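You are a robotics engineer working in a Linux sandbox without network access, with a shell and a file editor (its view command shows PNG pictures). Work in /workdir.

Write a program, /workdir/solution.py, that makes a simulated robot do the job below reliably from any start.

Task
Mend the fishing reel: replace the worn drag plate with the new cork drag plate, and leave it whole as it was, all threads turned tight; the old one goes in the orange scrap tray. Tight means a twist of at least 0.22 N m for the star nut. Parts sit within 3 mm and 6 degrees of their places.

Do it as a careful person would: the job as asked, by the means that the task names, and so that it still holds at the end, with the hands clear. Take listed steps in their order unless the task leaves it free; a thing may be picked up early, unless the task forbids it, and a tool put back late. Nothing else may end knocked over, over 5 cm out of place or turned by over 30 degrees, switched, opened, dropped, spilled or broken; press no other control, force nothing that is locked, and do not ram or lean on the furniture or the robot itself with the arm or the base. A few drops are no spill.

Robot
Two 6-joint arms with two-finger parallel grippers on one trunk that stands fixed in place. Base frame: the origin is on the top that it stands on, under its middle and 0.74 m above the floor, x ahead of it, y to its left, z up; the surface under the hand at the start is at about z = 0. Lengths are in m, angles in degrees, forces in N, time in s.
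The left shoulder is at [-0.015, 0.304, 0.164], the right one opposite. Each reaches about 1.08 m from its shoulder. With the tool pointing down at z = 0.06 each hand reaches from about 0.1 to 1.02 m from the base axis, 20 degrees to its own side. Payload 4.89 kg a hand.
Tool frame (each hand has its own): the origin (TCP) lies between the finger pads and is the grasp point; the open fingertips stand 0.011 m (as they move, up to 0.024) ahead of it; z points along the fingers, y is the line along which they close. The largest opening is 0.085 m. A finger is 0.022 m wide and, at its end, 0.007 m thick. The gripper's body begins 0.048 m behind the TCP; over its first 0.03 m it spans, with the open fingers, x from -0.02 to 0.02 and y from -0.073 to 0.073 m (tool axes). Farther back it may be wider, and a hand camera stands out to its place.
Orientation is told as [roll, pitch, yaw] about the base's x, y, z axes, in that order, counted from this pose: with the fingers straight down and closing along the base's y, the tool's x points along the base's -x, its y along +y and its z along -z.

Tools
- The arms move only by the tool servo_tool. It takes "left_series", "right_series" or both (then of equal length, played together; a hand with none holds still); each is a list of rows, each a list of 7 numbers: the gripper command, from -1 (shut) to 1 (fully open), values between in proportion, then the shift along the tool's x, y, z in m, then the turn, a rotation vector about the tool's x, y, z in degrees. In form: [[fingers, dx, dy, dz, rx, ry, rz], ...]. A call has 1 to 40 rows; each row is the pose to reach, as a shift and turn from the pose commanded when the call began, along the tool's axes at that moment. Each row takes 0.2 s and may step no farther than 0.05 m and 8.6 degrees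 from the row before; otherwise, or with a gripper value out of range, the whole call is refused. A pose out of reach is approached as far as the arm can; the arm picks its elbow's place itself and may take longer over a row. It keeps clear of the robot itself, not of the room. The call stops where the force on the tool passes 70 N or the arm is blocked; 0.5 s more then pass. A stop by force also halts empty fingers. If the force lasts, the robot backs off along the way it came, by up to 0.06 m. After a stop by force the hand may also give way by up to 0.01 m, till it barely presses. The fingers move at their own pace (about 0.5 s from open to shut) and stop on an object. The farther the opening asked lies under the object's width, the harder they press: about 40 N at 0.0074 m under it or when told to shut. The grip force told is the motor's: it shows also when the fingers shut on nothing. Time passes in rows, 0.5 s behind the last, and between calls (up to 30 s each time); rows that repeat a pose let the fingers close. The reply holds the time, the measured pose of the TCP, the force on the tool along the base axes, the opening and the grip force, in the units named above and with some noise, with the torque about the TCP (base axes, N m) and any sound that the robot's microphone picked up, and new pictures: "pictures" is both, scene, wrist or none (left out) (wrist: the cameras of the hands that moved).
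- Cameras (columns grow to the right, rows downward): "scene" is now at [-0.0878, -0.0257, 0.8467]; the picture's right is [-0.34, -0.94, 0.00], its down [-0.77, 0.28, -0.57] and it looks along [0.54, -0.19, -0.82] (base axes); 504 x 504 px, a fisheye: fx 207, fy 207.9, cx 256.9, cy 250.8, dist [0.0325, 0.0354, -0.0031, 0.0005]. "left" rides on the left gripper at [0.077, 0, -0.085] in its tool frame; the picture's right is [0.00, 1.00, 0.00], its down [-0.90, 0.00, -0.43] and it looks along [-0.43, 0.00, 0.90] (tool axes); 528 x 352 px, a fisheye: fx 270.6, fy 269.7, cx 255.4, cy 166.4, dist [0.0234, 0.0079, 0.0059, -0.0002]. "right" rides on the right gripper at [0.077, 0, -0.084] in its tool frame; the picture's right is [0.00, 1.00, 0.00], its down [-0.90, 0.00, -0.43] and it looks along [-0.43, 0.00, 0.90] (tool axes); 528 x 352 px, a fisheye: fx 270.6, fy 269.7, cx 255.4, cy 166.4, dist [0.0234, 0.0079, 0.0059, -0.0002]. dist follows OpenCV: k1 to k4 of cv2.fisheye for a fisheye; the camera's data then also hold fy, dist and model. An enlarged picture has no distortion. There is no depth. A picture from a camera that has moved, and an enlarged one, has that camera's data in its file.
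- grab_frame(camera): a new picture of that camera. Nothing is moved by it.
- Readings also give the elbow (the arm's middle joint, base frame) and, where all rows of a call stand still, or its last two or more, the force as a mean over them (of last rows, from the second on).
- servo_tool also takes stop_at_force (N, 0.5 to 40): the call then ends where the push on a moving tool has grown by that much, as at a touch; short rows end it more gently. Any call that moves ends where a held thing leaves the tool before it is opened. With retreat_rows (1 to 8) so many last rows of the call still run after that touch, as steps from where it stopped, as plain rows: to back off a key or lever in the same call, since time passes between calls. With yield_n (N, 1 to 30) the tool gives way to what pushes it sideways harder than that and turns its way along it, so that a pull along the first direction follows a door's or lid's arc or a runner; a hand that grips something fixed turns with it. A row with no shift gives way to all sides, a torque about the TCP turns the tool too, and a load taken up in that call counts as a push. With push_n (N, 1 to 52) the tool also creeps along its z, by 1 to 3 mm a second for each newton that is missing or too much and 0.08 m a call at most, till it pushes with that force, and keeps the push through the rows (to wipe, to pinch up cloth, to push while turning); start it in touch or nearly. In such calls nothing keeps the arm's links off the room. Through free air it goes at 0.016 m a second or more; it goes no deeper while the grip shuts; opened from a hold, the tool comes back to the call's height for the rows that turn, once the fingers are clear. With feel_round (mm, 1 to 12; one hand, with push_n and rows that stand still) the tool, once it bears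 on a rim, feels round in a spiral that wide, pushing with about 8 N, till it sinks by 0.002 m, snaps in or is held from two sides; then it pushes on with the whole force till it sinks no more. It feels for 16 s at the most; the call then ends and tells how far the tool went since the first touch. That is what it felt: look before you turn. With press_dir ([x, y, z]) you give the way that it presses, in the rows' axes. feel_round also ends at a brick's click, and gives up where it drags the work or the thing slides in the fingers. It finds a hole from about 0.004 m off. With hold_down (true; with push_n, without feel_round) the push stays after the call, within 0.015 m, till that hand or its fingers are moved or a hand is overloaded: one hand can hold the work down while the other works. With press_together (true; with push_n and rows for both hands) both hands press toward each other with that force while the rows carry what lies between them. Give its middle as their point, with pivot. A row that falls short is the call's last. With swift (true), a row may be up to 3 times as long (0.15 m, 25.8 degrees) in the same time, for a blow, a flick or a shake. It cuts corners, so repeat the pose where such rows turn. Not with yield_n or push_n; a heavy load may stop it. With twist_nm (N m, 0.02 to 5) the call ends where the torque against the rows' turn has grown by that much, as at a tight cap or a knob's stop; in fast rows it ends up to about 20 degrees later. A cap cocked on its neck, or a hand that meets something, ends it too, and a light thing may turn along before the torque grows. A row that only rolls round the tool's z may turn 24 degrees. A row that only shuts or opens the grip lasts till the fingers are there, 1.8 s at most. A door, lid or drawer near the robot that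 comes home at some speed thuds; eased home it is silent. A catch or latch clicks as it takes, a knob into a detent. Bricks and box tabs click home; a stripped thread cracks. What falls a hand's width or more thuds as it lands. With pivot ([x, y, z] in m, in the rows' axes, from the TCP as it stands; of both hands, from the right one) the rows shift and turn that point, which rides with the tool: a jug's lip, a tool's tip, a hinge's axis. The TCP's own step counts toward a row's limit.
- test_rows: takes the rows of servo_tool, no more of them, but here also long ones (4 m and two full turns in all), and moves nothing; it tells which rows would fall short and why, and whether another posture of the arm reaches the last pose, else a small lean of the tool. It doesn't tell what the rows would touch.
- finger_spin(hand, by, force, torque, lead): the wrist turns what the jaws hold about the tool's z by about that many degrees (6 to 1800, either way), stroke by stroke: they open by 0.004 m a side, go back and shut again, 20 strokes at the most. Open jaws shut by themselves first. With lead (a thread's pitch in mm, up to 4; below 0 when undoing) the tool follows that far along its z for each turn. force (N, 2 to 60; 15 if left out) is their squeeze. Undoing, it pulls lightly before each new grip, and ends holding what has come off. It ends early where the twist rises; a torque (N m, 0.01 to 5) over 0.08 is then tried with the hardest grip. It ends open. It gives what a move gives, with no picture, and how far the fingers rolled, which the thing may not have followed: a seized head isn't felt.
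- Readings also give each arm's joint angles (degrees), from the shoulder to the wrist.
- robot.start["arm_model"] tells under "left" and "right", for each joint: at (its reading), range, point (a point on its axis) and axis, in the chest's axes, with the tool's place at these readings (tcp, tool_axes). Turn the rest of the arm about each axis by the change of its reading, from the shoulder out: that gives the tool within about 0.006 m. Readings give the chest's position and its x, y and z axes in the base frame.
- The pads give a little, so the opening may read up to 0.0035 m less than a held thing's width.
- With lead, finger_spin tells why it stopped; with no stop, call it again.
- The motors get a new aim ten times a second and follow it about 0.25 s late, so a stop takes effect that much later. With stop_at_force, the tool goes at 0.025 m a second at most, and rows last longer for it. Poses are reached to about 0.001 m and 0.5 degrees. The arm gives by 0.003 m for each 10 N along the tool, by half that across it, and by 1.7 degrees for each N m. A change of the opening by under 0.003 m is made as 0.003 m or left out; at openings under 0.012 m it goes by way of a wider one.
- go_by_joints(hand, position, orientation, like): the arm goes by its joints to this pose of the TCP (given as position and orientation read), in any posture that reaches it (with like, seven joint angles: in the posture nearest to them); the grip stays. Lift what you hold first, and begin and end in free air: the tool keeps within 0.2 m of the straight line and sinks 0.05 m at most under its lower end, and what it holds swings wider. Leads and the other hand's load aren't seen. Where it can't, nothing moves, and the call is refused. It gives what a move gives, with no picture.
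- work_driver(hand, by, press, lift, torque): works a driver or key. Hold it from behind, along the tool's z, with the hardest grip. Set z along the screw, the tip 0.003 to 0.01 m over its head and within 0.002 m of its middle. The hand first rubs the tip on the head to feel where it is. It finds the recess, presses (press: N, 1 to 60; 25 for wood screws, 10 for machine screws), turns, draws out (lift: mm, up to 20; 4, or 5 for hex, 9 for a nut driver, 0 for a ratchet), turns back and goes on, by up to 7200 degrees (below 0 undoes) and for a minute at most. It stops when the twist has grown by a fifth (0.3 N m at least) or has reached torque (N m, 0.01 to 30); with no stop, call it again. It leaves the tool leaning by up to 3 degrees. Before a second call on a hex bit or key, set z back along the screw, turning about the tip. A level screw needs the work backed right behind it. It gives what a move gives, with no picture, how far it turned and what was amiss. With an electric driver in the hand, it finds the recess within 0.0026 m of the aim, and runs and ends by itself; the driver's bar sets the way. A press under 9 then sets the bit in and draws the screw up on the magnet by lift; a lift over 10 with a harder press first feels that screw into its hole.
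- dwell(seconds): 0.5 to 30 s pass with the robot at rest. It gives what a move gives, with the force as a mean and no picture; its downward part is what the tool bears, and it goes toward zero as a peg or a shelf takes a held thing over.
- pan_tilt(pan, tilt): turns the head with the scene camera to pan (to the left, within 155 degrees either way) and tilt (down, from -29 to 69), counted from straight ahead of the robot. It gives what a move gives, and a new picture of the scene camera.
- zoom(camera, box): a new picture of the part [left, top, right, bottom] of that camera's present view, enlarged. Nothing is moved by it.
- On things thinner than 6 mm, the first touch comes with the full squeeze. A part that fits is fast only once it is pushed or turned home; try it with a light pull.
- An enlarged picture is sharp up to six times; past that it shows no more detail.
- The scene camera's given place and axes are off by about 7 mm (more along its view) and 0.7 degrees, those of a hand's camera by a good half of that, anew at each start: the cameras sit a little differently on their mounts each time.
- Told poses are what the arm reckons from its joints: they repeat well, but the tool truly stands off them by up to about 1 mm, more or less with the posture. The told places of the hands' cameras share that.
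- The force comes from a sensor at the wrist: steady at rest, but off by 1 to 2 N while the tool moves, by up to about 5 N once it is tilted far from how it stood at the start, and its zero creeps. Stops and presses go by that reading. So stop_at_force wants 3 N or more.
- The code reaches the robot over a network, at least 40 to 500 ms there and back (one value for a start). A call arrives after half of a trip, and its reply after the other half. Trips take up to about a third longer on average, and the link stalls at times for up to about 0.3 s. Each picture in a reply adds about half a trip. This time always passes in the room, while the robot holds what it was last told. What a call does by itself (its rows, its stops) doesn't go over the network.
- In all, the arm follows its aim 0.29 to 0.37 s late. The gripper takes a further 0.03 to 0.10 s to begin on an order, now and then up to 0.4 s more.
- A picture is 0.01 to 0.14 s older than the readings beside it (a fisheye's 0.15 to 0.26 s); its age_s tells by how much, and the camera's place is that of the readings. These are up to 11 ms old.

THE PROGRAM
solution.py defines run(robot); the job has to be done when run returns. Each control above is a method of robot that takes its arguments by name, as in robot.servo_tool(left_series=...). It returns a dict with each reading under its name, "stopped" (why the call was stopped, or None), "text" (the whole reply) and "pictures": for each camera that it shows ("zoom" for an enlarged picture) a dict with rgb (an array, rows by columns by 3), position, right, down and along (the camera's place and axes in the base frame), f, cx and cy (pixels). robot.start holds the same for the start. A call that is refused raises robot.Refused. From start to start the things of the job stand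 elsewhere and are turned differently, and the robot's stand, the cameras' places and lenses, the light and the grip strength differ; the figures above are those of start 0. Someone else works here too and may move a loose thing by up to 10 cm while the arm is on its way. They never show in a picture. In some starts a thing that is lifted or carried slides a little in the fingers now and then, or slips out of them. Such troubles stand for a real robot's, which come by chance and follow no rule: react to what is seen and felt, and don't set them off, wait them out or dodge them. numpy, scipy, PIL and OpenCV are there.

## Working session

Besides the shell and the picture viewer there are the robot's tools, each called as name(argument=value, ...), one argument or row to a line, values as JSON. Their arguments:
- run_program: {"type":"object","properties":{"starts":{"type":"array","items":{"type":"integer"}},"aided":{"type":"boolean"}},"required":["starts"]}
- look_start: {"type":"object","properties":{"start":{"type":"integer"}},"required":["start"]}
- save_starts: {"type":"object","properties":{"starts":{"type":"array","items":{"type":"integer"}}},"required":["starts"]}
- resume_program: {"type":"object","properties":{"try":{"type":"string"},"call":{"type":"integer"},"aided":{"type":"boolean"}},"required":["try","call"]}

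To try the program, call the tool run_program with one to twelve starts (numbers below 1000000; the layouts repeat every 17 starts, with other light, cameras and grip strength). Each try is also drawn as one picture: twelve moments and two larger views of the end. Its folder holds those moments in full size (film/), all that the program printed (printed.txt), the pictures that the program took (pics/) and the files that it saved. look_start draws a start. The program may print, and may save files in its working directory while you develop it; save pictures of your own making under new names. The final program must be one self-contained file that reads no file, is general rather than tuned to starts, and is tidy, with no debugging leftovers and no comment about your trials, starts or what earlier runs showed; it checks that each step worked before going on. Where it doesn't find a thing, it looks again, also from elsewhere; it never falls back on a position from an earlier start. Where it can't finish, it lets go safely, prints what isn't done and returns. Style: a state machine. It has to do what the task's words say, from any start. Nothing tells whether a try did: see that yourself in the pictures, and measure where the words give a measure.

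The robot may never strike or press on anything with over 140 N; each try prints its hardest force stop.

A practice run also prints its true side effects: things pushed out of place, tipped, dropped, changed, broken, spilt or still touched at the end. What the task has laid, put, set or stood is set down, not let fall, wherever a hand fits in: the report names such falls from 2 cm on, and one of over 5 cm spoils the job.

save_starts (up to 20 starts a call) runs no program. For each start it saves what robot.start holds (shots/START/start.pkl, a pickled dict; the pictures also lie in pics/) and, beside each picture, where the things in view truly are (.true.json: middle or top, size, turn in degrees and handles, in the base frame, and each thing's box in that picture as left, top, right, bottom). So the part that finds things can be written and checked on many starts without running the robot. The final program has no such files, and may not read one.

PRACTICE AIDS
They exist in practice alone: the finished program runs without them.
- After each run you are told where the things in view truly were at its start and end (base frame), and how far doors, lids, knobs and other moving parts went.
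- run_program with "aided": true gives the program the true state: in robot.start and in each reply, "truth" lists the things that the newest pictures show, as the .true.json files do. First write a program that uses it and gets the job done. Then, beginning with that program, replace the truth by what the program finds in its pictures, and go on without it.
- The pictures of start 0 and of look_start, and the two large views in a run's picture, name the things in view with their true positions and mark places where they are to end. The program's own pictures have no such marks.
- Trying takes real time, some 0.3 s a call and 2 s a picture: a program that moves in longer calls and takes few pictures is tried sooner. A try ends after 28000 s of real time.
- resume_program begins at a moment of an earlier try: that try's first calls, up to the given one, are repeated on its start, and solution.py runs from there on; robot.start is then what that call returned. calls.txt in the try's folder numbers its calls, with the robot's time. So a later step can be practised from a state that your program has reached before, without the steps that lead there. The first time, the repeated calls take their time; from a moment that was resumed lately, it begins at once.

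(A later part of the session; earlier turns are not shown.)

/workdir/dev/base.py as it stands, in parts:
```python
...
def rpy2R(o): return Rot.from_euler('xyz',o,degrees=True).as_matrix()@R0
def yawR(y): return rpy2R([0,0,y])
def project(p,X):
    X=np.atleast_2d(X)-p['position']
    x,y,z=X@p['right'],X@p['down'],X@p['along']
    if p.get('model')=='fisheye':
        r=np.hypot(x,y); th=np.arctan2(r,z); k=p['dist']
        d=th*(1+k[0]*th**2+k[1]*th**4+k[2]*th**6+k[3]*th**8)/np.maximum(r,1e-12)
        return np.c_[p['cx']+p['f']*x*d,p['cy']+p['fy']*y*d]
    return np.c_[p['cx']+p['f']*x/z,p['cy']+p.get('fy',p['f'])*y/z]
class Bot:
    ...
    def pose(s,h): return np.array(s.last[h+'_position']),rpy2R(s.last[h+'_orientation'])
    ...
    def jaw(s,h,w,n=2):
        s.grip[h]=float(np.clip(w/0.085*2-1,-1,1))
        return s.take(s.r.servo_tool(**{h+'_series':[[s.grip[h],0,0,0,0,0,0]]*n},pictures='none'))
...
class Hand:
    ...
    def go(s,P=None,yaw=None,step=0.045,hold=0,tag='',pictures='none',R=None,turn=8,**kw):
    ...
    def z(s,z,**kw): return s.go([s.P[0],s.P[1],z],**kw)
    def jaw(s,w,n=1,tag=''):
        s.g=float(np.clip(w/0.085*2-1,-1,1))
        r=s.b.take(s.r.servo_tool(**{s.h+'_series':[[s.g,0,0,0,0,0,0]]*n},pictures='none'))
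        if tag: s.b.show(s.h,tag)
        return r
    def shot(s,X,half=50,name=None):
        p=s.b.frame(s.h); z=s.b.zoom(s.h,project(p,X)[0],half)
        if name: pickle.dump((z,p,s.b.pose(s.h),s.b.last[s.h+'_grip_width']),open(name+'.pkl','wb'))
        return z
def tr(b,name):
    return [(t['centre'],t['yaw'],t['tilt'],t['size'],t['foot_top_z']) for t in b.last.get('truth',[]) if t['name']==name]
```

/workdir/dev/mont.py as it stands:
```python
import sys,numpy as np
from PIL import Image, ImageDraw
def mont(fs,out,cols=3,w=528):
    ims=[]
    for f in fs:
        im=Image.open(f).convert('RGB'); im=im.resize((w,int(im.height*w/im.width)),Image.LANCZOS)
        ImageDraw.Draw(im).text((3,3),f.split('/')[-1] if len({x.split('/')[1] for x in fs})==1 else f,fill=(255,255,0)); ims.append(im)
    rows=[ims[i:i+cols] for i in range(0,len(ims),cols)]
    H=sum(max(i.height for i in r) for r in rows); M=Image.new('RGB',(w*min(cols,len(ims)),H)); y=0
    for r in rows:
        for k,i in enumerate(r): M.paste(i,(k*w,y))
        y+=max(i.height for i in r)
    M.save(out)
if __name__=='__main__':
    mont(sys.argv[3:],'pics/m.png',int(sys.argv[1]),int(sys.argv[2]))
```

resume_program(
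  try="runs/008_start0",
  call=35,
  aided=true,
)

```text
start 0: the program ran to its end; ended at 338 s after 39 calls; force stops 0; side effects: none; picture: runs/011_start0/film.png
truly, at the start (base frame, m): new cork drag plate middle [0.234, -0.204, 0.005], turned 114.0 degrees; reel spool middle [0.18, -0.102, 0.072], turned -45.0 degrees; brass collar middle [0.18, -0.102, 0.097], turned -45.0 degrees; star nut middle [0.18, -0.102, 0.109], turned -45.0 degrees; scrap top [0.364, -0.412, 0.004], turned -47.0 degrees; reel leaflet middle [0.37, 0.003, 0.133], turned -47.0 degrees; blue fishing line spool middle [0.742, -0.191, 0.011], turned -45.0 degrees; orange scrap tray middle [0.364, -0.412, 0.01], turned -47.0 degrees
truly, at the end (base frame, m): new cork drag plate middle [0.234, -0.204, 0.005], turned 114.0 degrees; reel spool middle [0.498, -0.35, 0.024], turned -176.0 degrees; brass collar middle [0.4, -0.279, 0.006], turned -80.0 degrees; star nut middle [0.33, -0.251, 0.006], turned -110.0 degrees; worn drag plate middle [0.18, -0.103, 0.045], turned -45.0 degrees; scrap top [0.364, -0.412, 0.004], turned -47.0 degrees; reel leaflet middle [0.37, 0.003, 0.133], turned -47.0 degrees; orange scrap tray middle [0.364, -0.412, 0.01], turned -47.0 degrees; blue fishing line spool middle [0.742, -0.191, 0.011], turned -45.0 degrees
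lifted t 291.8 [0.1792, -0.1025, 0.1468] [0.0, 0.3, 45.2] F [0.3, 0.2, 0.2] T [-0.01, 0.01, -0.05] w 0.022 18.0 q [46.1, -18.8, 0.0, 135.6, 116.5, 90.0, 0.9] None
[([0.179, -0.102, 0.141], -45.0, 1, [0.022, 0.022, 0.012], [0.134, 0.147])]
low t 297.2 [0.3992, -0.2796, 0.0397] [0.1, 0.6, 10.0] F [-0.1, 0.6, 0.3] T [-0.09, -0.03, -0.02] w 0.022 18.1 q [1.1, 0.0, 0.0, 141.4, 140.8, 90.0, -8.9] None
touch t 298.9 [0.3997, -0.2797, 0.025] [0.1, 0.6, 10.0] F [-0.5, 0.5, 1.0] T [-0.07, -0.1, 0.0] w 0.022 18.8 q [1.1, 2.6, 0.0, 142.3, 144.3, 90.0, -8.9] stopped in row 1 (right hand): the force on the tool changed by as much as was asked; the commanded pose now lies on the row's line, as far along as the tool got
[([0.4, -0.279, 0.006], -80.0, 0, [0.022, 0.022, 0.012], [0.0, 0.012])]
grip t 314.2 [0.1791, -0.1021, 0.1032] [0.0, 0.2, 134.9] F [-0.3, 0.1, 0.5] T [0.02, -0.08, 0.01] w 0.032 39.5 q [46.4, -14.3, 0.0, 140.3, 126.0, 90.2, -88.5] None
lifted t 319.5 [0.1789, -0.1021, 0.1796] [0.0, 0.2, 134.9] F [-0.2, -0.2, -1.8] T [0.05, -0.05, -0.01] w 0.032 40.1 q [46.4, -21.3, 0.0, 132.0, 110.7, 90.2, -88.5] None
[([0.18, -0.103, 0.149], -45.0, 0, [0.1, 0.1, 0.047], [0.125, 0.172])] []
low t 325.8 [0.4988, -0.3505, 0.0713] [0.0, -0.2, 0.0] F [0.1, -0.3, -1.1] T [0.05, -0.01, 0.0] w 0.032 39.6 q [-8.6, 5.7, 0.0, 128.6, 134.6, 89.9, -8.6] None
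touch t 327.5 [0.4991, -0.3503, 0.0568] [0.0, -0.2, 0.0] F [0.0, 0.3, -0.8] T [-0.03, -0.01, 0.0] w 0.032 39.9 q [-8.6, 7.5, 0.0, 129.5, 137.2, 89.9, -8.6] stopped in row 1 (right hand): the force on the tool changed by as much as was asked; the commanded pose now lies on the row's line, as far along as the tool got
[([0.498, -0.35, 0.024], -176.0, 0, [0.1, 0.1, 0.047], [0.0, 0.047])]
[]
```

```bash
cd /workdir; cut -c1-260 runs/011_start0/printed.txt | head -6; python3 dev/mont.py 4 400 $(ls runs/011_start0/pics/*zoom.png | tail -8)
```

```text
lifted t 291.8 [0.1792, -0.1025, 0.1468] [0.0, 0.3, 45.2] F [0.3, 0.2, 0.2] T [-0.01, 0.01, -0.05] w 0.022 18.0 q [46.1, -18.8, 0.0, 135.6, 116.5, 90.0, 0.9] None
[([0.179, -0.102, 0.141], -45.0, 1, [0.022, 0.022, 0.012], [0.134, 0.147])]
low t 297.2 [0.3992, -0.2796, 0.0397] [0.1, 0.6, 10.0] F [-0.1, 0.6, 0.3] T [-0.09, -0.03, -0.02] w 0.022 18.1 q [1.1, 0.0, 0.0, 141.4, 140.8, 90.0, -8.9] None
touch t 298.9 [0.3997, -0.2797, 0.025] [0.1, 0.6, 10.0] F [-0.5, 0.5, 1.0] T [-0.07, -0.1, 0.0] w 0.022 18.8 q [1.1, 2.6, 0.0, 142.3, 144.3, 90.0, -8.9] stopped in row 1 (right hand): the force on the tool changed by as much as was asked; the commanded pose no
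[([0.4, -0.279, 0.006], -80.0, 0, [0.022, 0.022, 0.012], [0.0, 0.012])]
grip t 314.2 [0.1791, -0.1021, 0.1032] [0.0, 0.2, 134.9] F [-0.3, 0.1, 0.5] T [0.02, -0.08, 0.01] w 0.032 39.5 q [46.4, -14.3, 0.0, 140.3, 126.0, 90.2, -88.5] None
```

View /workdir/pics/m.png

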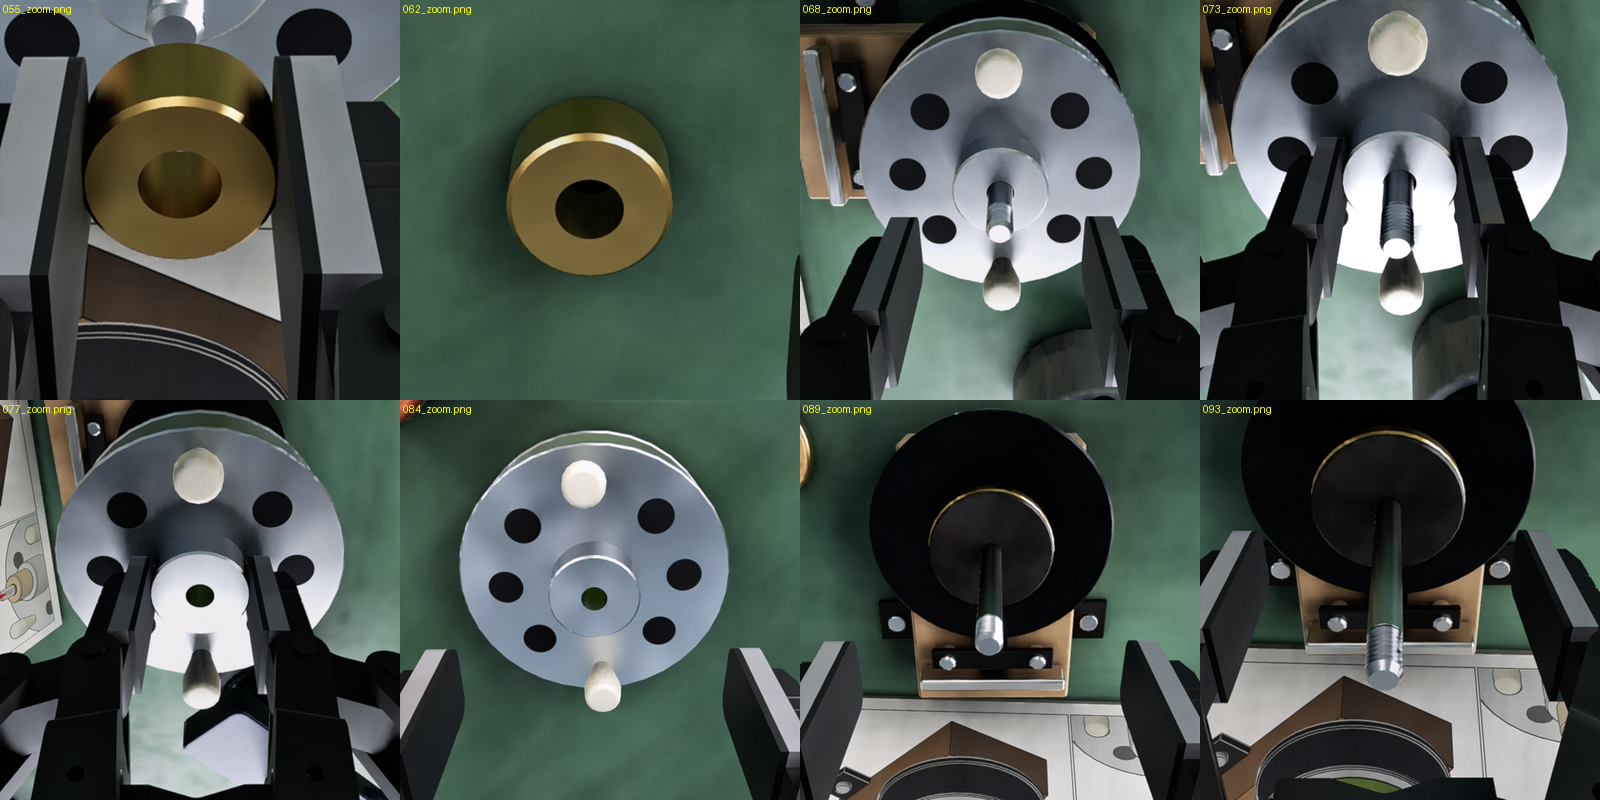

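```bash
cd /workdir; tail -4 runs/011_start0/calls.txt; cat > dev/e9.py <<'EOF'
def run(robot):
    b=Bot(robot); H=Hand(b,'right')
    c=np.array([0.18,-0.102])
    held=lambda: b.last['right_finger_force']>5 and b.last['right_grip_width']>0.01
    H.z(0.15)
    # side view
    d=np.array([np.cos(np.radians(0)),np.sin(np.radians(0))])
    H.go([0.17,-0.19,0.15],yaw=90)
    H.go([0.175,-0.16,0.10],R=rpy2R([0,-35,90]),tag='side'); H.shot([*c,0.07],70,'side')
    H.go([0.17,-0.19,0.15],R=yawR(90)); H.go([*c,0.15],yaw=45)
    H.jaw(0.06); H.z(0.075,tag='pre'); H.z(0.058,stop_at_force=4,tag='palm'); H.z(H.P[2]+0.001,tag='up')
    H.jaw(0.0,tag='grip'); H.shot([*c,0.06],70,'old_grip'); print(tr(b,'worn drag plate'))
    H.z(0.15,step=0.004,tag='lifted'); H.shot(H.P-[0,0,0.015],60,'old_held'); print(tr(b,'worn drag plate'))
EOF
cat dev/base.py dev/e9.py > solution.py
```

```text
71 336.0 s zoom
72 337.4 s servo_tool
73 337.6 s grab_frame
74 337.8 s zoom
```

resume_program(
  try="runs/011_start0",
  call=72,
  aided=true,
)

```text
start 0: the program ran to its end; ended at 356 s after 17 calls; force stops 2, the hardest at 76 N; side effects: none; picture: runs/012_start0/film.png
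truly, at the start (base frame, m): new cork drag plate middle [0.234, -0.204, 0.005], turned 114.0 degrees; reel spool middle [0.18, -0.102, 0.072], turned -45.0 degrees; brass collar middle [0.18, -0.102, 0.097], turned -45.0 degrees; star nut middle [0.18, -0.102, 0.109], turned -45.0 degrees; scrap top [0.364, -0.412, 0.004], turned -47.0 degrees; reel leaflet middle [0.37, 0.003, 0.133], turned -47.0 degrees; blue fishing line spool middle [0.742, -0.191, 0.011], turned -45.0 degrees; orange scrap tray middle [0.364, -0.412, 0.01], turned -47.0 degrees
truly, at the end (base frame, m): new cork drag plate middle [0.234, -0.204, 0.005], turned 114.0 degrees; reel spool middle [0.181, -0.102, 0.073], turned -44.0 degrees; brass collar middle [0.311, -0.243, 0.006], turned 57.0 degrees; star nut middle [0.339, -0.262, 0.006], turned -92.0 degrees; scrap top [0.364, -0.412, 0.004], turned -47.0 degrees; reel leaflet middle [0.37, 0.003, 0.133], turned -47.0 degrees; orange scrap tray middle [0.364, -0.412, 0.01], turned -47.0 degrees; blue fishing line spool middle [0.742, -0.191, 0.011], turned -45.0 degrees
side t 342.1 [0.1734, -0.1667, 0.11] [-0.1, -27.5, 89.9] F [0.1, -1.6, 0.7] T [0.19, 0.02, 0.02] w 0.0705 0.1 q [3.7, -59.4, 0.0, 158.0, 100.7, 62.6, -85.6] None
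pre t 349.4 [0.1794, -0.1071, 0.1122] [-5.3, 5.6, 44.8] F [0.0, -1.2, 4.1] T [-0.13, -0.05, 0.01] w 0.0636 0.0 q [49.3, -11.6, 0.0, 135.3, 117.8, 94.9, 4.5] stopped in row 2 (right hand): the force on the tool passed its limit at 70 N (the readings are from after the stop); the commanded pose is now the measured one
palm t 350.4 [0.1792, -0.1066, 0.113] [-5.1, 5.5, 44.9] F [-0.8, 0.7, 3.1] T [0.04, 0.07, 0.0] w 0.0588 0.8 q [49.2, -11.7, 0.0, 135.3, 117.7, 94.7, 4.3] stopped in row 1 (right hand): the force on the tool changed by as much as was asked; the commanded pose now lies on the row's line, as far along as the tool got
up t 351.5 [0.1795, -0.1074, 0.1146] [-0.5, 0.1, 45.1] F [0.7, -1.8, 5.1] T [-0.14, -0.19, -0.02] w 0.0592 2.1 q [45.8, -16.4, 0.0, 139.6, 123.1, 90.5, 0.8] None
grip t 352.9 [0.1779, -0.1054, 0.1155] [0.1, 0.2, 45.1] F [-6.6, 5.0, 7.2] T [0.23, 0.06, -0.17] w 0.0081 40.3 q [45.8, -16.3, 0.0, 139.4, 122.9, 89.9, 0.8] None
[]
lifted t 355.8 [0.1778, -0.1058, 0.1162] [0.2, 0.5, 45.0] F [0.7, 4.8, -17.0] T [0.15, -0.2, 0.02] w 0.0081 40.1 q [45.8, -16.4, 0.0, 139.2, 122.4, 89.8, 0.8] stopped in row 8 (right hand): the force on the tool passed its limit at 76 N (the readings are from after the stop); the commanded pose is now the measured one
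[]
```

```bash
cd /workdir; python3 dev/mont.py 3 528 $(ls runs/012_start0/pics/*zoom.png | tail -3)
```

```text
(no output)
```

View /workdir/pics/m.png

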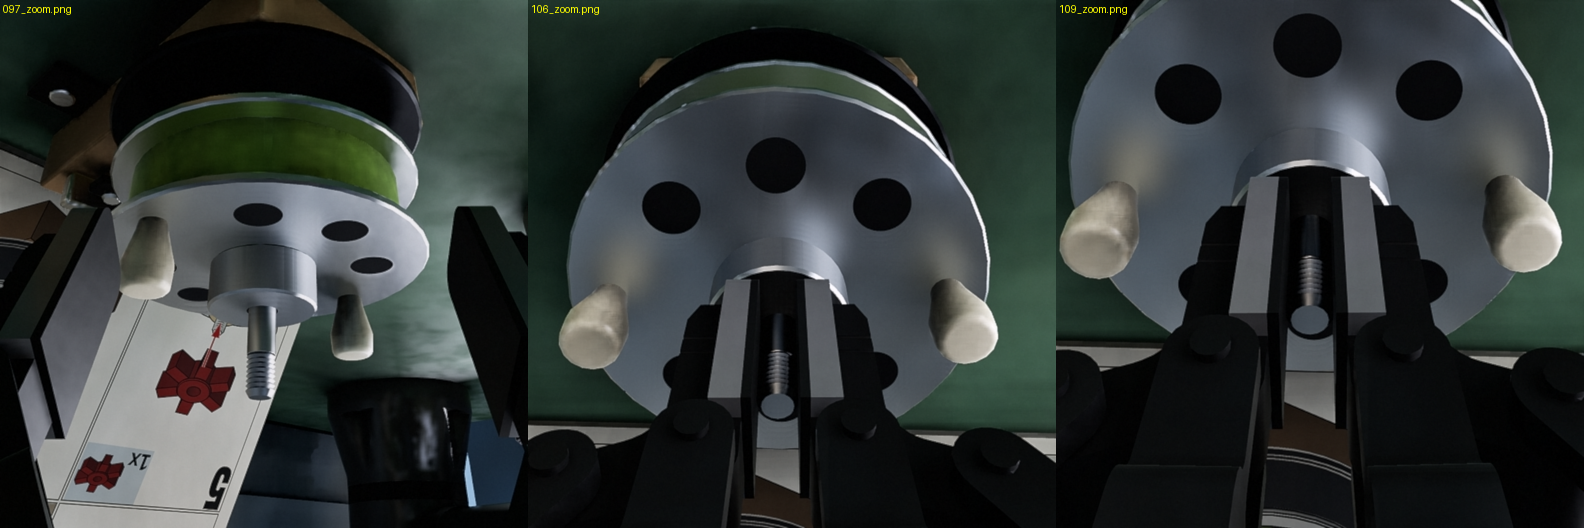

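```bash
cd /workdir; cat > dev/e10.py <<'EOF'
def run(robot):
    b=Bot(robot); H=Hand(b,'right')
    H.go([0.36,-0.3,0.25],yaw=0)
    def test(P,R):
        mid=np.array([P[0],P[1],0.0])+[0,0,0]; 
        up=np.array(P)-R[:,2]*0.12
        rows=[]
        for X in (up,np.array(P)):
            rows.append([1.0,*map(float,H.R.T@(X-H.P)),*map(float,Rot.from_matrix(H.R.T@R).as_rotvec(degrees=True))])
        return robot.test_rows(right_series=rows)
    r=test([0.166,-0.323,0.022],yawR(0)); print({k:v for k,v in r.items()})
    r=test([0.3,-0.3,0.022],yawR(0)); print({k:v for k,v in r.items()})
    for pan,tilt in [(0,45),(70,35),(140,35),(-70,35),(-140,35),(0,69)]:
        robot.pan_tilt(pan=pan,tilt=tilt)
EOF
cat dev/base.py dev/e10.py > solution.py
```

```text
(no output)
```

run_program(
  starts=[1,9],
)

```text
start 1: the program ran to its end; ended at 17 s after 9 calls; force stops 0; side effects: none; picture: runs/013_start1/film.png
truly, at the start (base frame, m): new cork drag plate middle [0.166, -0.323, 0.005], turned 158.0 degrees; reel spool middle [0.251, -0.173, 0.072], turned -45.0 degrees; brass collar middle [0.251, -0.173, 0.097], turned -45.0 degrees; star nut middle [0.251, -0.173, 0.109], turned -45.0 degrees; scrap top [0.473, -0.453, 0.004], turned -31.0 degrees; reel leaflet middle [0.427, 0.029, 0.133], turned -34.0 degrees; orange scrap tray middle [0.473, -0.453, 0.01], turned -31.0 degrees
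truly, at the end (base frame, m): new cork drag plate middle [0.166, -0.323, 0.005], turned 158.0 degrees; reel spool middle [0.251, -0.173, 0.072], turned -45.0 degrees; brass collar middle [0.251, -0.173, 0.097], turned -45.0 degrees; star nut middle [0.251, -0.173, 0.109], turned -45.0 degrees; scrap top [0.473, -0.453, 0.004], turned -31.0 degrees; reel leaflet middle [0.427, 0.029, 0.133], turned -34.0 degrees; orange scrap tray middle [0.473, -0.453, 0.01], turned -31.0 degrees
{'stopped': None, 'text': "right hand would fall short: row 1, 2 (row 1: the arm would meet the robot's body; short by 0.039 m and 0.0 degrees; no clear posture reaches the last pose from here)", 'right hand would fall short': "row 1, 2 (row 1: the arm would meet the robot's body; short by 0.039 m and 0.0 degrees; no clear posture reaches the last pose from here)", 'pictures': {}}
{'stopped': None, 'text': 'every row is in reach', 'every row is in reach': '', 'pictures': {}}

start 9: the program ran to its end; ended at 15 s after 9 calls; force stops 0; side effects: none; picture: runs/013_start9/film.png
truly, at the start (base frame, m): new cork drag plate middle [0.239, -0.23, 0.005], turned -173.0 degrees; reel spool middle [0.305, -0.15, 0.072], turned -90.0 degrees; brass collar middle [0.305, -0.15, 0.097], turned -90.0 degrees; star nut middle [0.305, -0.15, 0.109], turned -90.0 degrees; scrap top [0.369, -0.412, 0.004], turned -152.0 degrees; orange scrap tray middle [0.369, -0.412, 0.01], turned -152.0 degrees; reel leaflet middle [0.639, -0.18, 0.133], turned -89.0 degrees; blue fishing line spool middle [0.64, -0.61, 0.011], turned -90.0 degrees
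truly, at the end (base frame, m): new cork drag plate middle [0.239, -0.23, 0.005], turned -173.0 degrees; reel spool middle [0.305, -0.15, 0.072], turned -90.0 degrees; brass collar middle [0.305, -0.15, 0.097], turned -90.0 degrees; star nut middle [0.305, -0.15, 0.109], turned -90.0 degrees; scrap top [0.369, -0.412, 0.004], turned -152.0 degrees; orange scrap tray middle [0.369, -0.412, 0.01], turned -152.0 degrees; reel leaflet middle [0.639, -0.18, 0.133], turned -89.0 degrees
{'stopped': None, 'text': "right hand would fall short: row 1, 2 (row 1: the arm would meet the robot's body; short by 0.039 m and 0.0 degrees; no clear posture reaches the last pose from here)", 'right hand would fall short': "row 1, 2 (row 1: the arm would meet the robot's body; short by 0.039 m and 0.0 degrees; no clear posture reaches the last pose from here)", 'pictures': {}}
{'stopped': None, 'text': 'every row is in reach', 'every row is in reach': '', 'pictures': {}}
```

```bash
cd /workdir; python3 dev/mont.py 4 400 $(ls runs/013_start1/pics/*scene.png | tail -6) $(ls runs/013_start9/pics/*scene.png | tail -6)
```

```text
(no output)
```

View /workdir/pics/m.png

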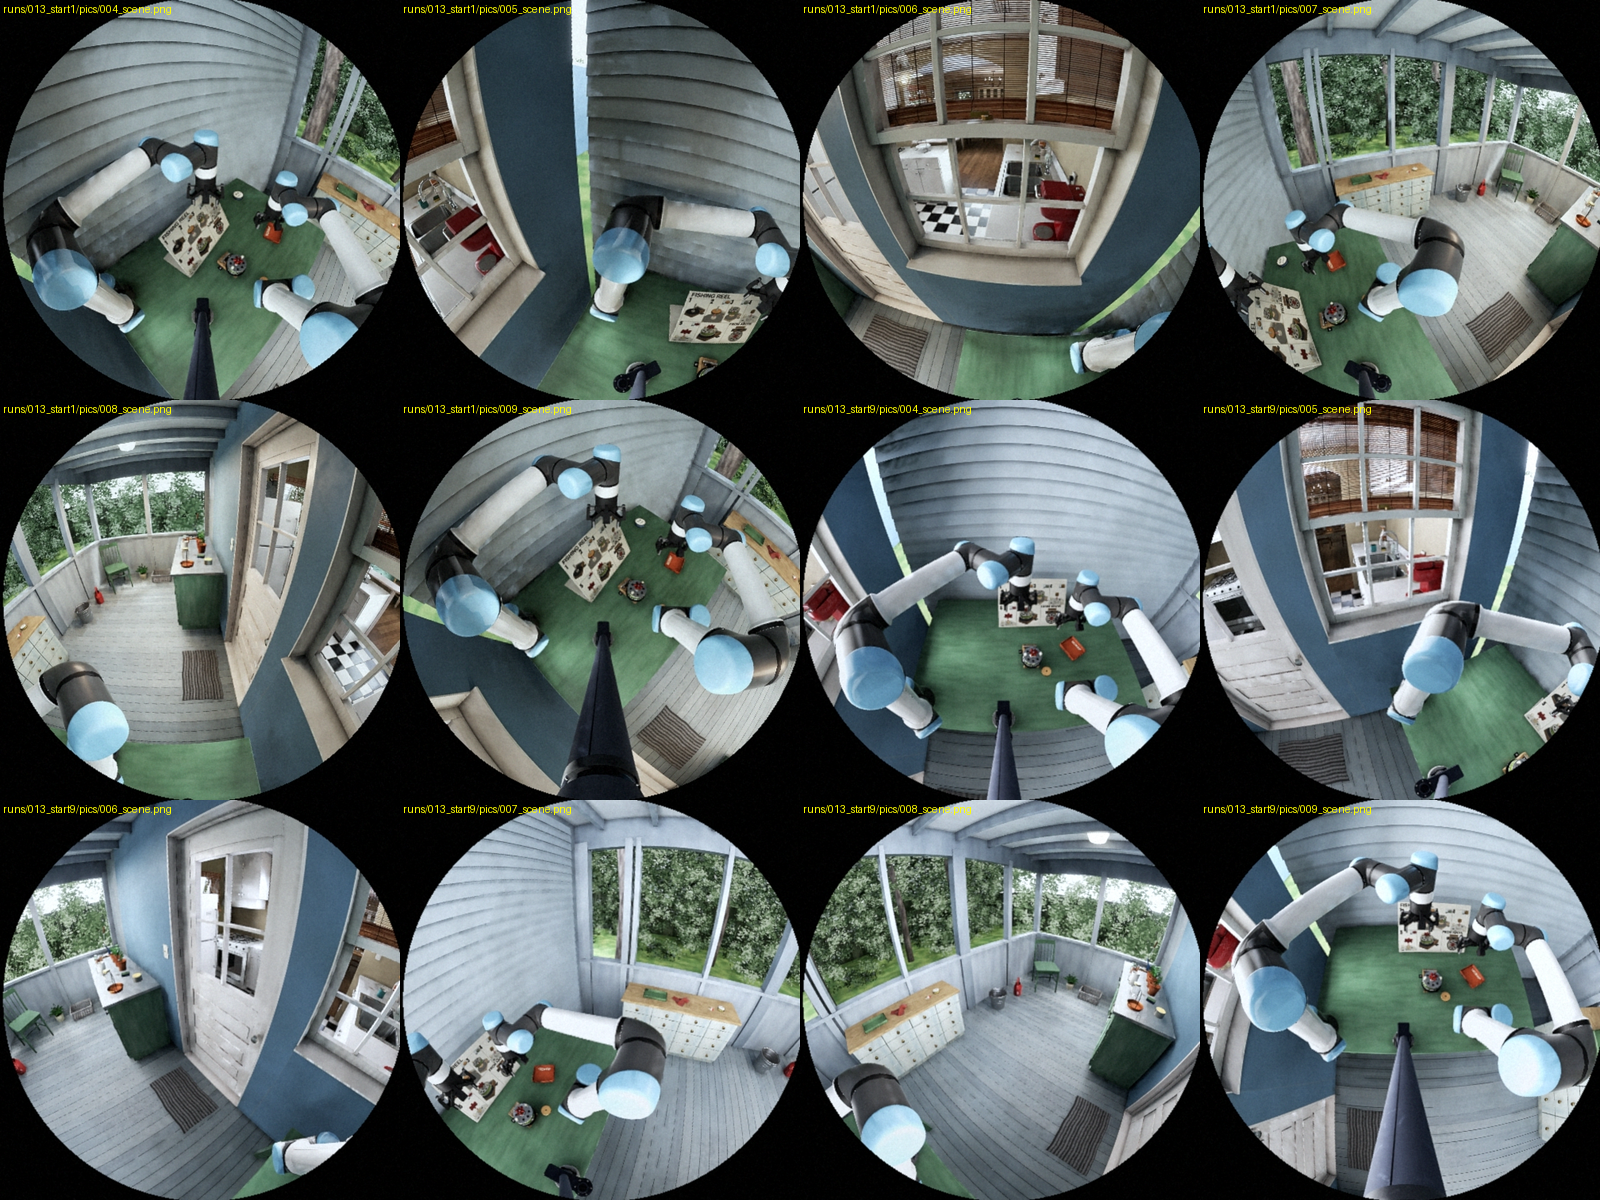

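```bash
cd /workdir; cat > dev/e11.py <<'EOF'
def run(robot):
    b=Bot(robot); H=Hand(b,'right')
    H.go([0.36,-0.3,0.25],yaw=0)
    B=np.array([0.06,-0.42])
    def test(P,R,up=0.06):
        rows=[]
        for X in (np.array(P)+[0,0,up],np.array(P)):
            rows.append([1.0,*map(float,H.R.T@(X-H.P)),*map(float,Rot.from_matrix(H.R.T@R).as_rotvec(degrees=True))])
        t=robot.test_rows(right_series=rows)['text']
        return 'ok' if t.startswith('every') else t[t.find(':')+1:][:110]
    import re
    def sh(t):
        if t=='ok': return '  ok   '
        m=re.search(r'short by ([0-9.]+)',t); return ('B' if 'body' in t else 'J' if 'joint' in t else '?')+(t[5:6] if ',' not in t[:8] else 'b')+('%5.3f'%float(m.group(1)) if m else '  ?  ')
    a=np.radians(42)
    for lean,dy in [(0,0),(0,90),(0,-90),(20,0),(20,-30),(30,0),(30,-30),(30,30),(40,0),(40,-30),(40,30),(50,0),(50,-30)]:
        out=[]
        for r in (0.12,0.14,0.16,0.18,0.2,0.22,0.24,0.26):
            P=[*(B+r*np.array([np.cos(a),np.sin(a)])),0.022]
            out.append(sh(test(P,rpy2R([0,lean,42+dy]))))
        print('lean',lean,'dyaw',dy,' '.join(out))
    for y in (0,30,60,90,120,150):
        print('ped',y,test([0.091,-0.048,0.022],yawR(y),0.15))
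    print(rpy2R([0,30,0]))
EOF
cat dev/base.py dev/e11.py > solution.py
cat > dev/top.py <<'EOF'
import sys,json,numpy as np,cv2
sys.path.insert(0,'/workdir/dev')
from base import project
def load(f):
    p={k:(np.array(v) if isinstance(v,list) else v) for k,v in json.load(open(f[:-4]+'.json')).items()}; p['rgb']=cv2.imread(f)[:,:,::-1]; return p
def top(p,z=0,x=(1.0,-0.7),y=(0.9,-0.9),s=0.0025):
    xs=np.arange(x[0],x[1],-s); ys=np.arange(y[0],y[1],-s); X,Y=np.meshgrid(xs,ys,indexing='ij')
    uv=project(p,np.c_[X.ravel(),Y.ravel(),np.full(X.size,z)]).astype(np.float32).reshape(*X.shape,2)
    return cv2.remap(np.ascontiguousarray(p['rgb']),uv[...,0],uv[...,1],cv2.INTER_LINEAR)
if __name__=='__main__':
    ims=[]
    for f in sys.argv[1:]:
        im=top(load(f))
        for v in np.arange(-0.8,1.0,0.2):
            cv2.line(im,(0,int((1-v)/0.0025)),(720,int((1-v)/0.0025)),(255,255,0),1); cv2.line(im,(int((0.9-v)/0.0025),0),(int((0.9-v)/0.0025),700),(255,255,0),1)
            cv2.putText(im,'%.1f'%v,(0,int((1-v)/0.0025)),0,0.4,(255,0,0)); cv2.putText(im,'%.1f'%v,(int((0.9-v)/0.0025),12),0,0.4,(255,0,0))
        ims.append(im)
    cv2.imwrite('pics/m.png',np.hstack(ims)[:,:,::-1])
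EOF
python3 dev/top.py runs/013_start1/pics/009_scene.png runs/013_start9/pics/009_scene.png
```

```text
(no output)
```

run_program(
  starts=[9],
  aided=true,
)

```text
start 9: the program ran to its end; ended at 11 s after 111 calls; force stops 0; side effects: none; picture: runs/014_start9/film.png
truly, at the start (base frame, m): new cork drag plate middle [0.239, -0.23, 0.005], turned -173.0 degrees; reel spool middle [0.305, -0.15, 0.072], turned -90.0 degrees; brass collar middle [0.305, -0.15, 0.097], turned -90.0 degrees; star nut middle [0.305, -0.15, 0.109], turned -90.0 degrees; scrap top [0.369, -0.412, 0.004], turned -152.0 degrees; orange scrap tray middle [0.369, -0.412, 0.01], turned -152.0 degrees; reel leaflet middle [0.639, -0.18, 0.133], turned -89.0 degrees; blue fishing line spool middle [0.64, -0.61, 0.011], turned -90.0 degrees
truly, at the end (base frame, m): new cork drag plate middle [0.239, -0.23, 0.005], turned -173.0 degrees; reel spool middle [0.305, -0.15, 0.072], turned -90.0 degrees; brass collar middle [0.305, -0.15, 0.097], turned -90.0 degrees; star nut middle [0.305, -0.15, 0.109], turned -90.0 degrees; scrap top [0.369, -0.412, 0.004], turned -152.0 degrees; orange scrap tray middle [0.369, -0.412, 0.01], turned -152.0 degrees; reel leaflet middle [0.639, -0.18, 0.133], turned -89.0 degrees
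lean 0 dyaw 0 Bb0.098 Bb0.077 Bb0.053 Bb0.025 B20.049 B20.036 B20.016   ok   
lean 0 dyaw 90 Bb0.120 Bb0.102 Bb0.082 Bb0.058 B20.049 B20.036 B20.016   ok   
lean 0 dyaw -90 Bb0.104 Bb0.088 Bb0.068 Bb0.041 B20.049 B20.036 B20.016   ok   
lean 20 dyaw 0 Bb0.058 Bb0.024   ok      ok      ok      ok      ok      ok   
lean 20 dyaw -30 Bb0.054 Bb0.041 Bb0.023 B20.056   ok      ok      ok      ok   
lean 30 dyaw 0 Bb0.030   ok      ok      ok      ok      ok      ok      ok   
lean 30 dyaw -30 Bb0.028 Bb0.011 B20.030   ok      ok      ok      ok      ok   
lean 30 dyaw 30 Bb0.026   ok      ok      ok      ok      ok      ok      ok   
lean 40 dyaw 0   ok      ok      ok      ok      ok      ok      ok      ok   
lean 40 dyaw -30 B20.054   ok      ok      ok      ok      ok      ok      ok   
lean 40 dyaw 30 Bb0.006   ok      ok      ok      ok      ok      ok    ?b0.083
lean 50 dyaw 0   ok      ok      ok      ok      ok      ok      ok      ok   
lean 50 dyaw -30 B20.044   ok      ok      ok      ok      ok      ok      ok   
ped 0 ok
ped 30 ok
ped 60  row 2 (row 2: the arm would meet the robot's body; short by 0.043 m and 0.0 degrees; no clear posture reaches
ped 90  row 2 (row 2: the arm would meet the robot's body; short by 0.026 m and 0.0 degrees; no clear posture reaches
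ped 120 ok
ped 150 ok
[[-0.8660254  0.        -0.5      ]
 [ 0.         1.         0.       ]
 [ 0.5        0.        -0.8660254]]
```

View /workdir/pics/m.png

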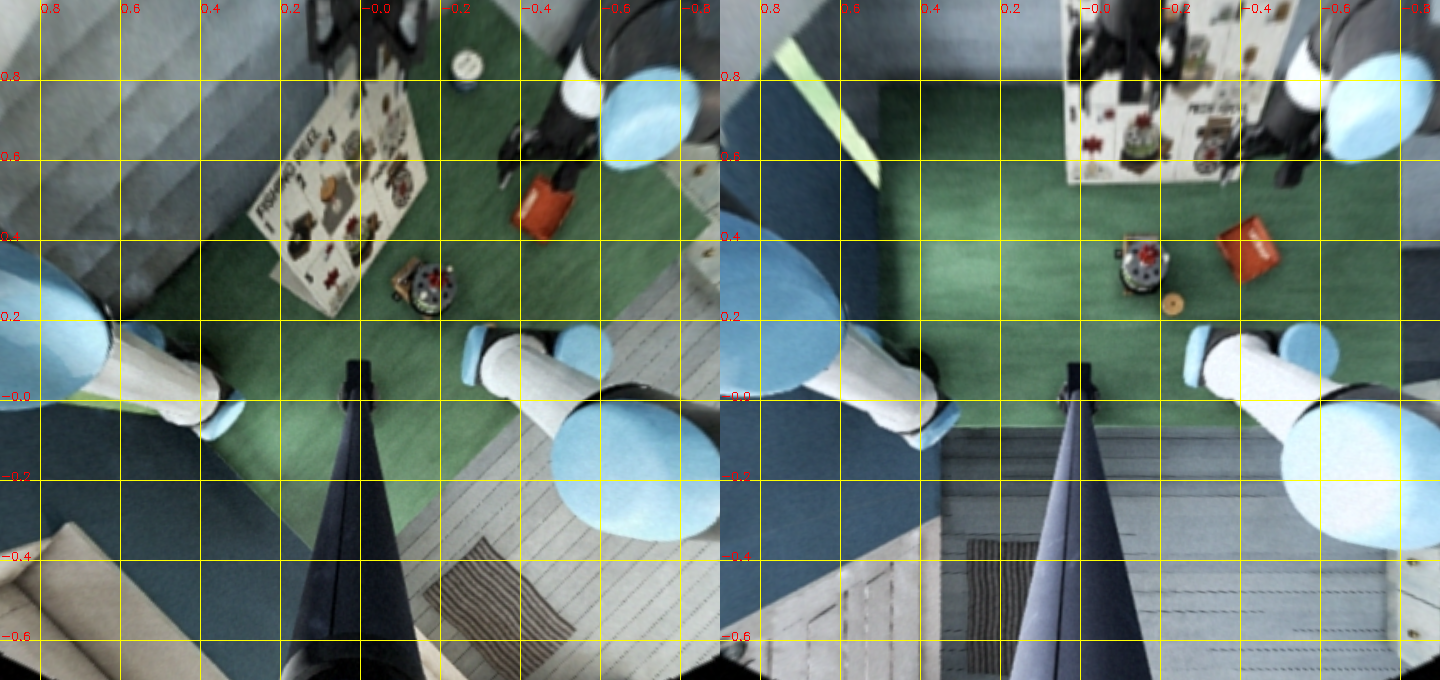

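```bash
cd /workdir
cat > dev/e12.py <<'EOF'
def run(robot):
    b=Bot(robot); H=Hand(b,'right'); L=Hand(b,'left')
    L.go([0.37,0.09,0.55],yaw=0,tag='left')
    H.go([0.36,-0.3,0.25],yaw=0,pictures='both')
    def pl():
        t=tr(b,'new cork drag plate'); return t[0] if t else None
    def rel(tag):
        t=pl(); p,R=b.pose('right')
        print(tag,b.last['t'],None if t is None else (np.round((np.array(t[0])-p)*1000).tolist(),t[1],t[2]),'z',p[2],b.last['right_grip_width'],b.last['right_finger_force'],(b.last['stopped'] or '')[:60],b.last.get('sound',''))
    p0=np.array(pl()[0])
    for k in range(5):
        p=np.array(pl()[0]); 
        a=np.degrees(np.arctan2(p[1]+0.42,p[0]-0.06)); r=np.hypot(p[1]+0.42,p[0]-0.06)
        reel=np.array(tr(b,'reel spool')[0][0]) if k==0 else reel
        y=np.degrees(np.arctan2(reel[1]-p[1],reel[0]-p[0])); y=(y-a+90)%180-90+a
        H.jaw(0.07); H.go([p[0],p[1],0.15],yaw=y,pictures='wrist'); H.z(0.05); q=np.array(pl()[0]); print('plate',p,q)
        if np.linalg.norm(p-q)>0.003 or r<0.255: H.z(0.15); continue
        H.z(0.0225,stop_at_force=8); H.jaw(0 if k%2==0 else 0.049); rel('grip')
        for z,dy in [(0.04,0),(0.1,0),(0.16,0),(0.16,0.05),(0.16,0),(0.1,0),(0.04,0)]:
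            H.go([p[0]+dy,p[1],z],step=0.02); rel('  mv')
            if b.last['right_grip_width']<0.04 or b.last['right_finger_force']<5: break
        else: H.z(0.02,stop_at_force=4)
        H.jaw(0.07); H.z(0.15,pictures='wrist'); print('after',pl())
EOF
cat dev/base.py dev/e12.py > solution.py
```

```text
(no output)
```

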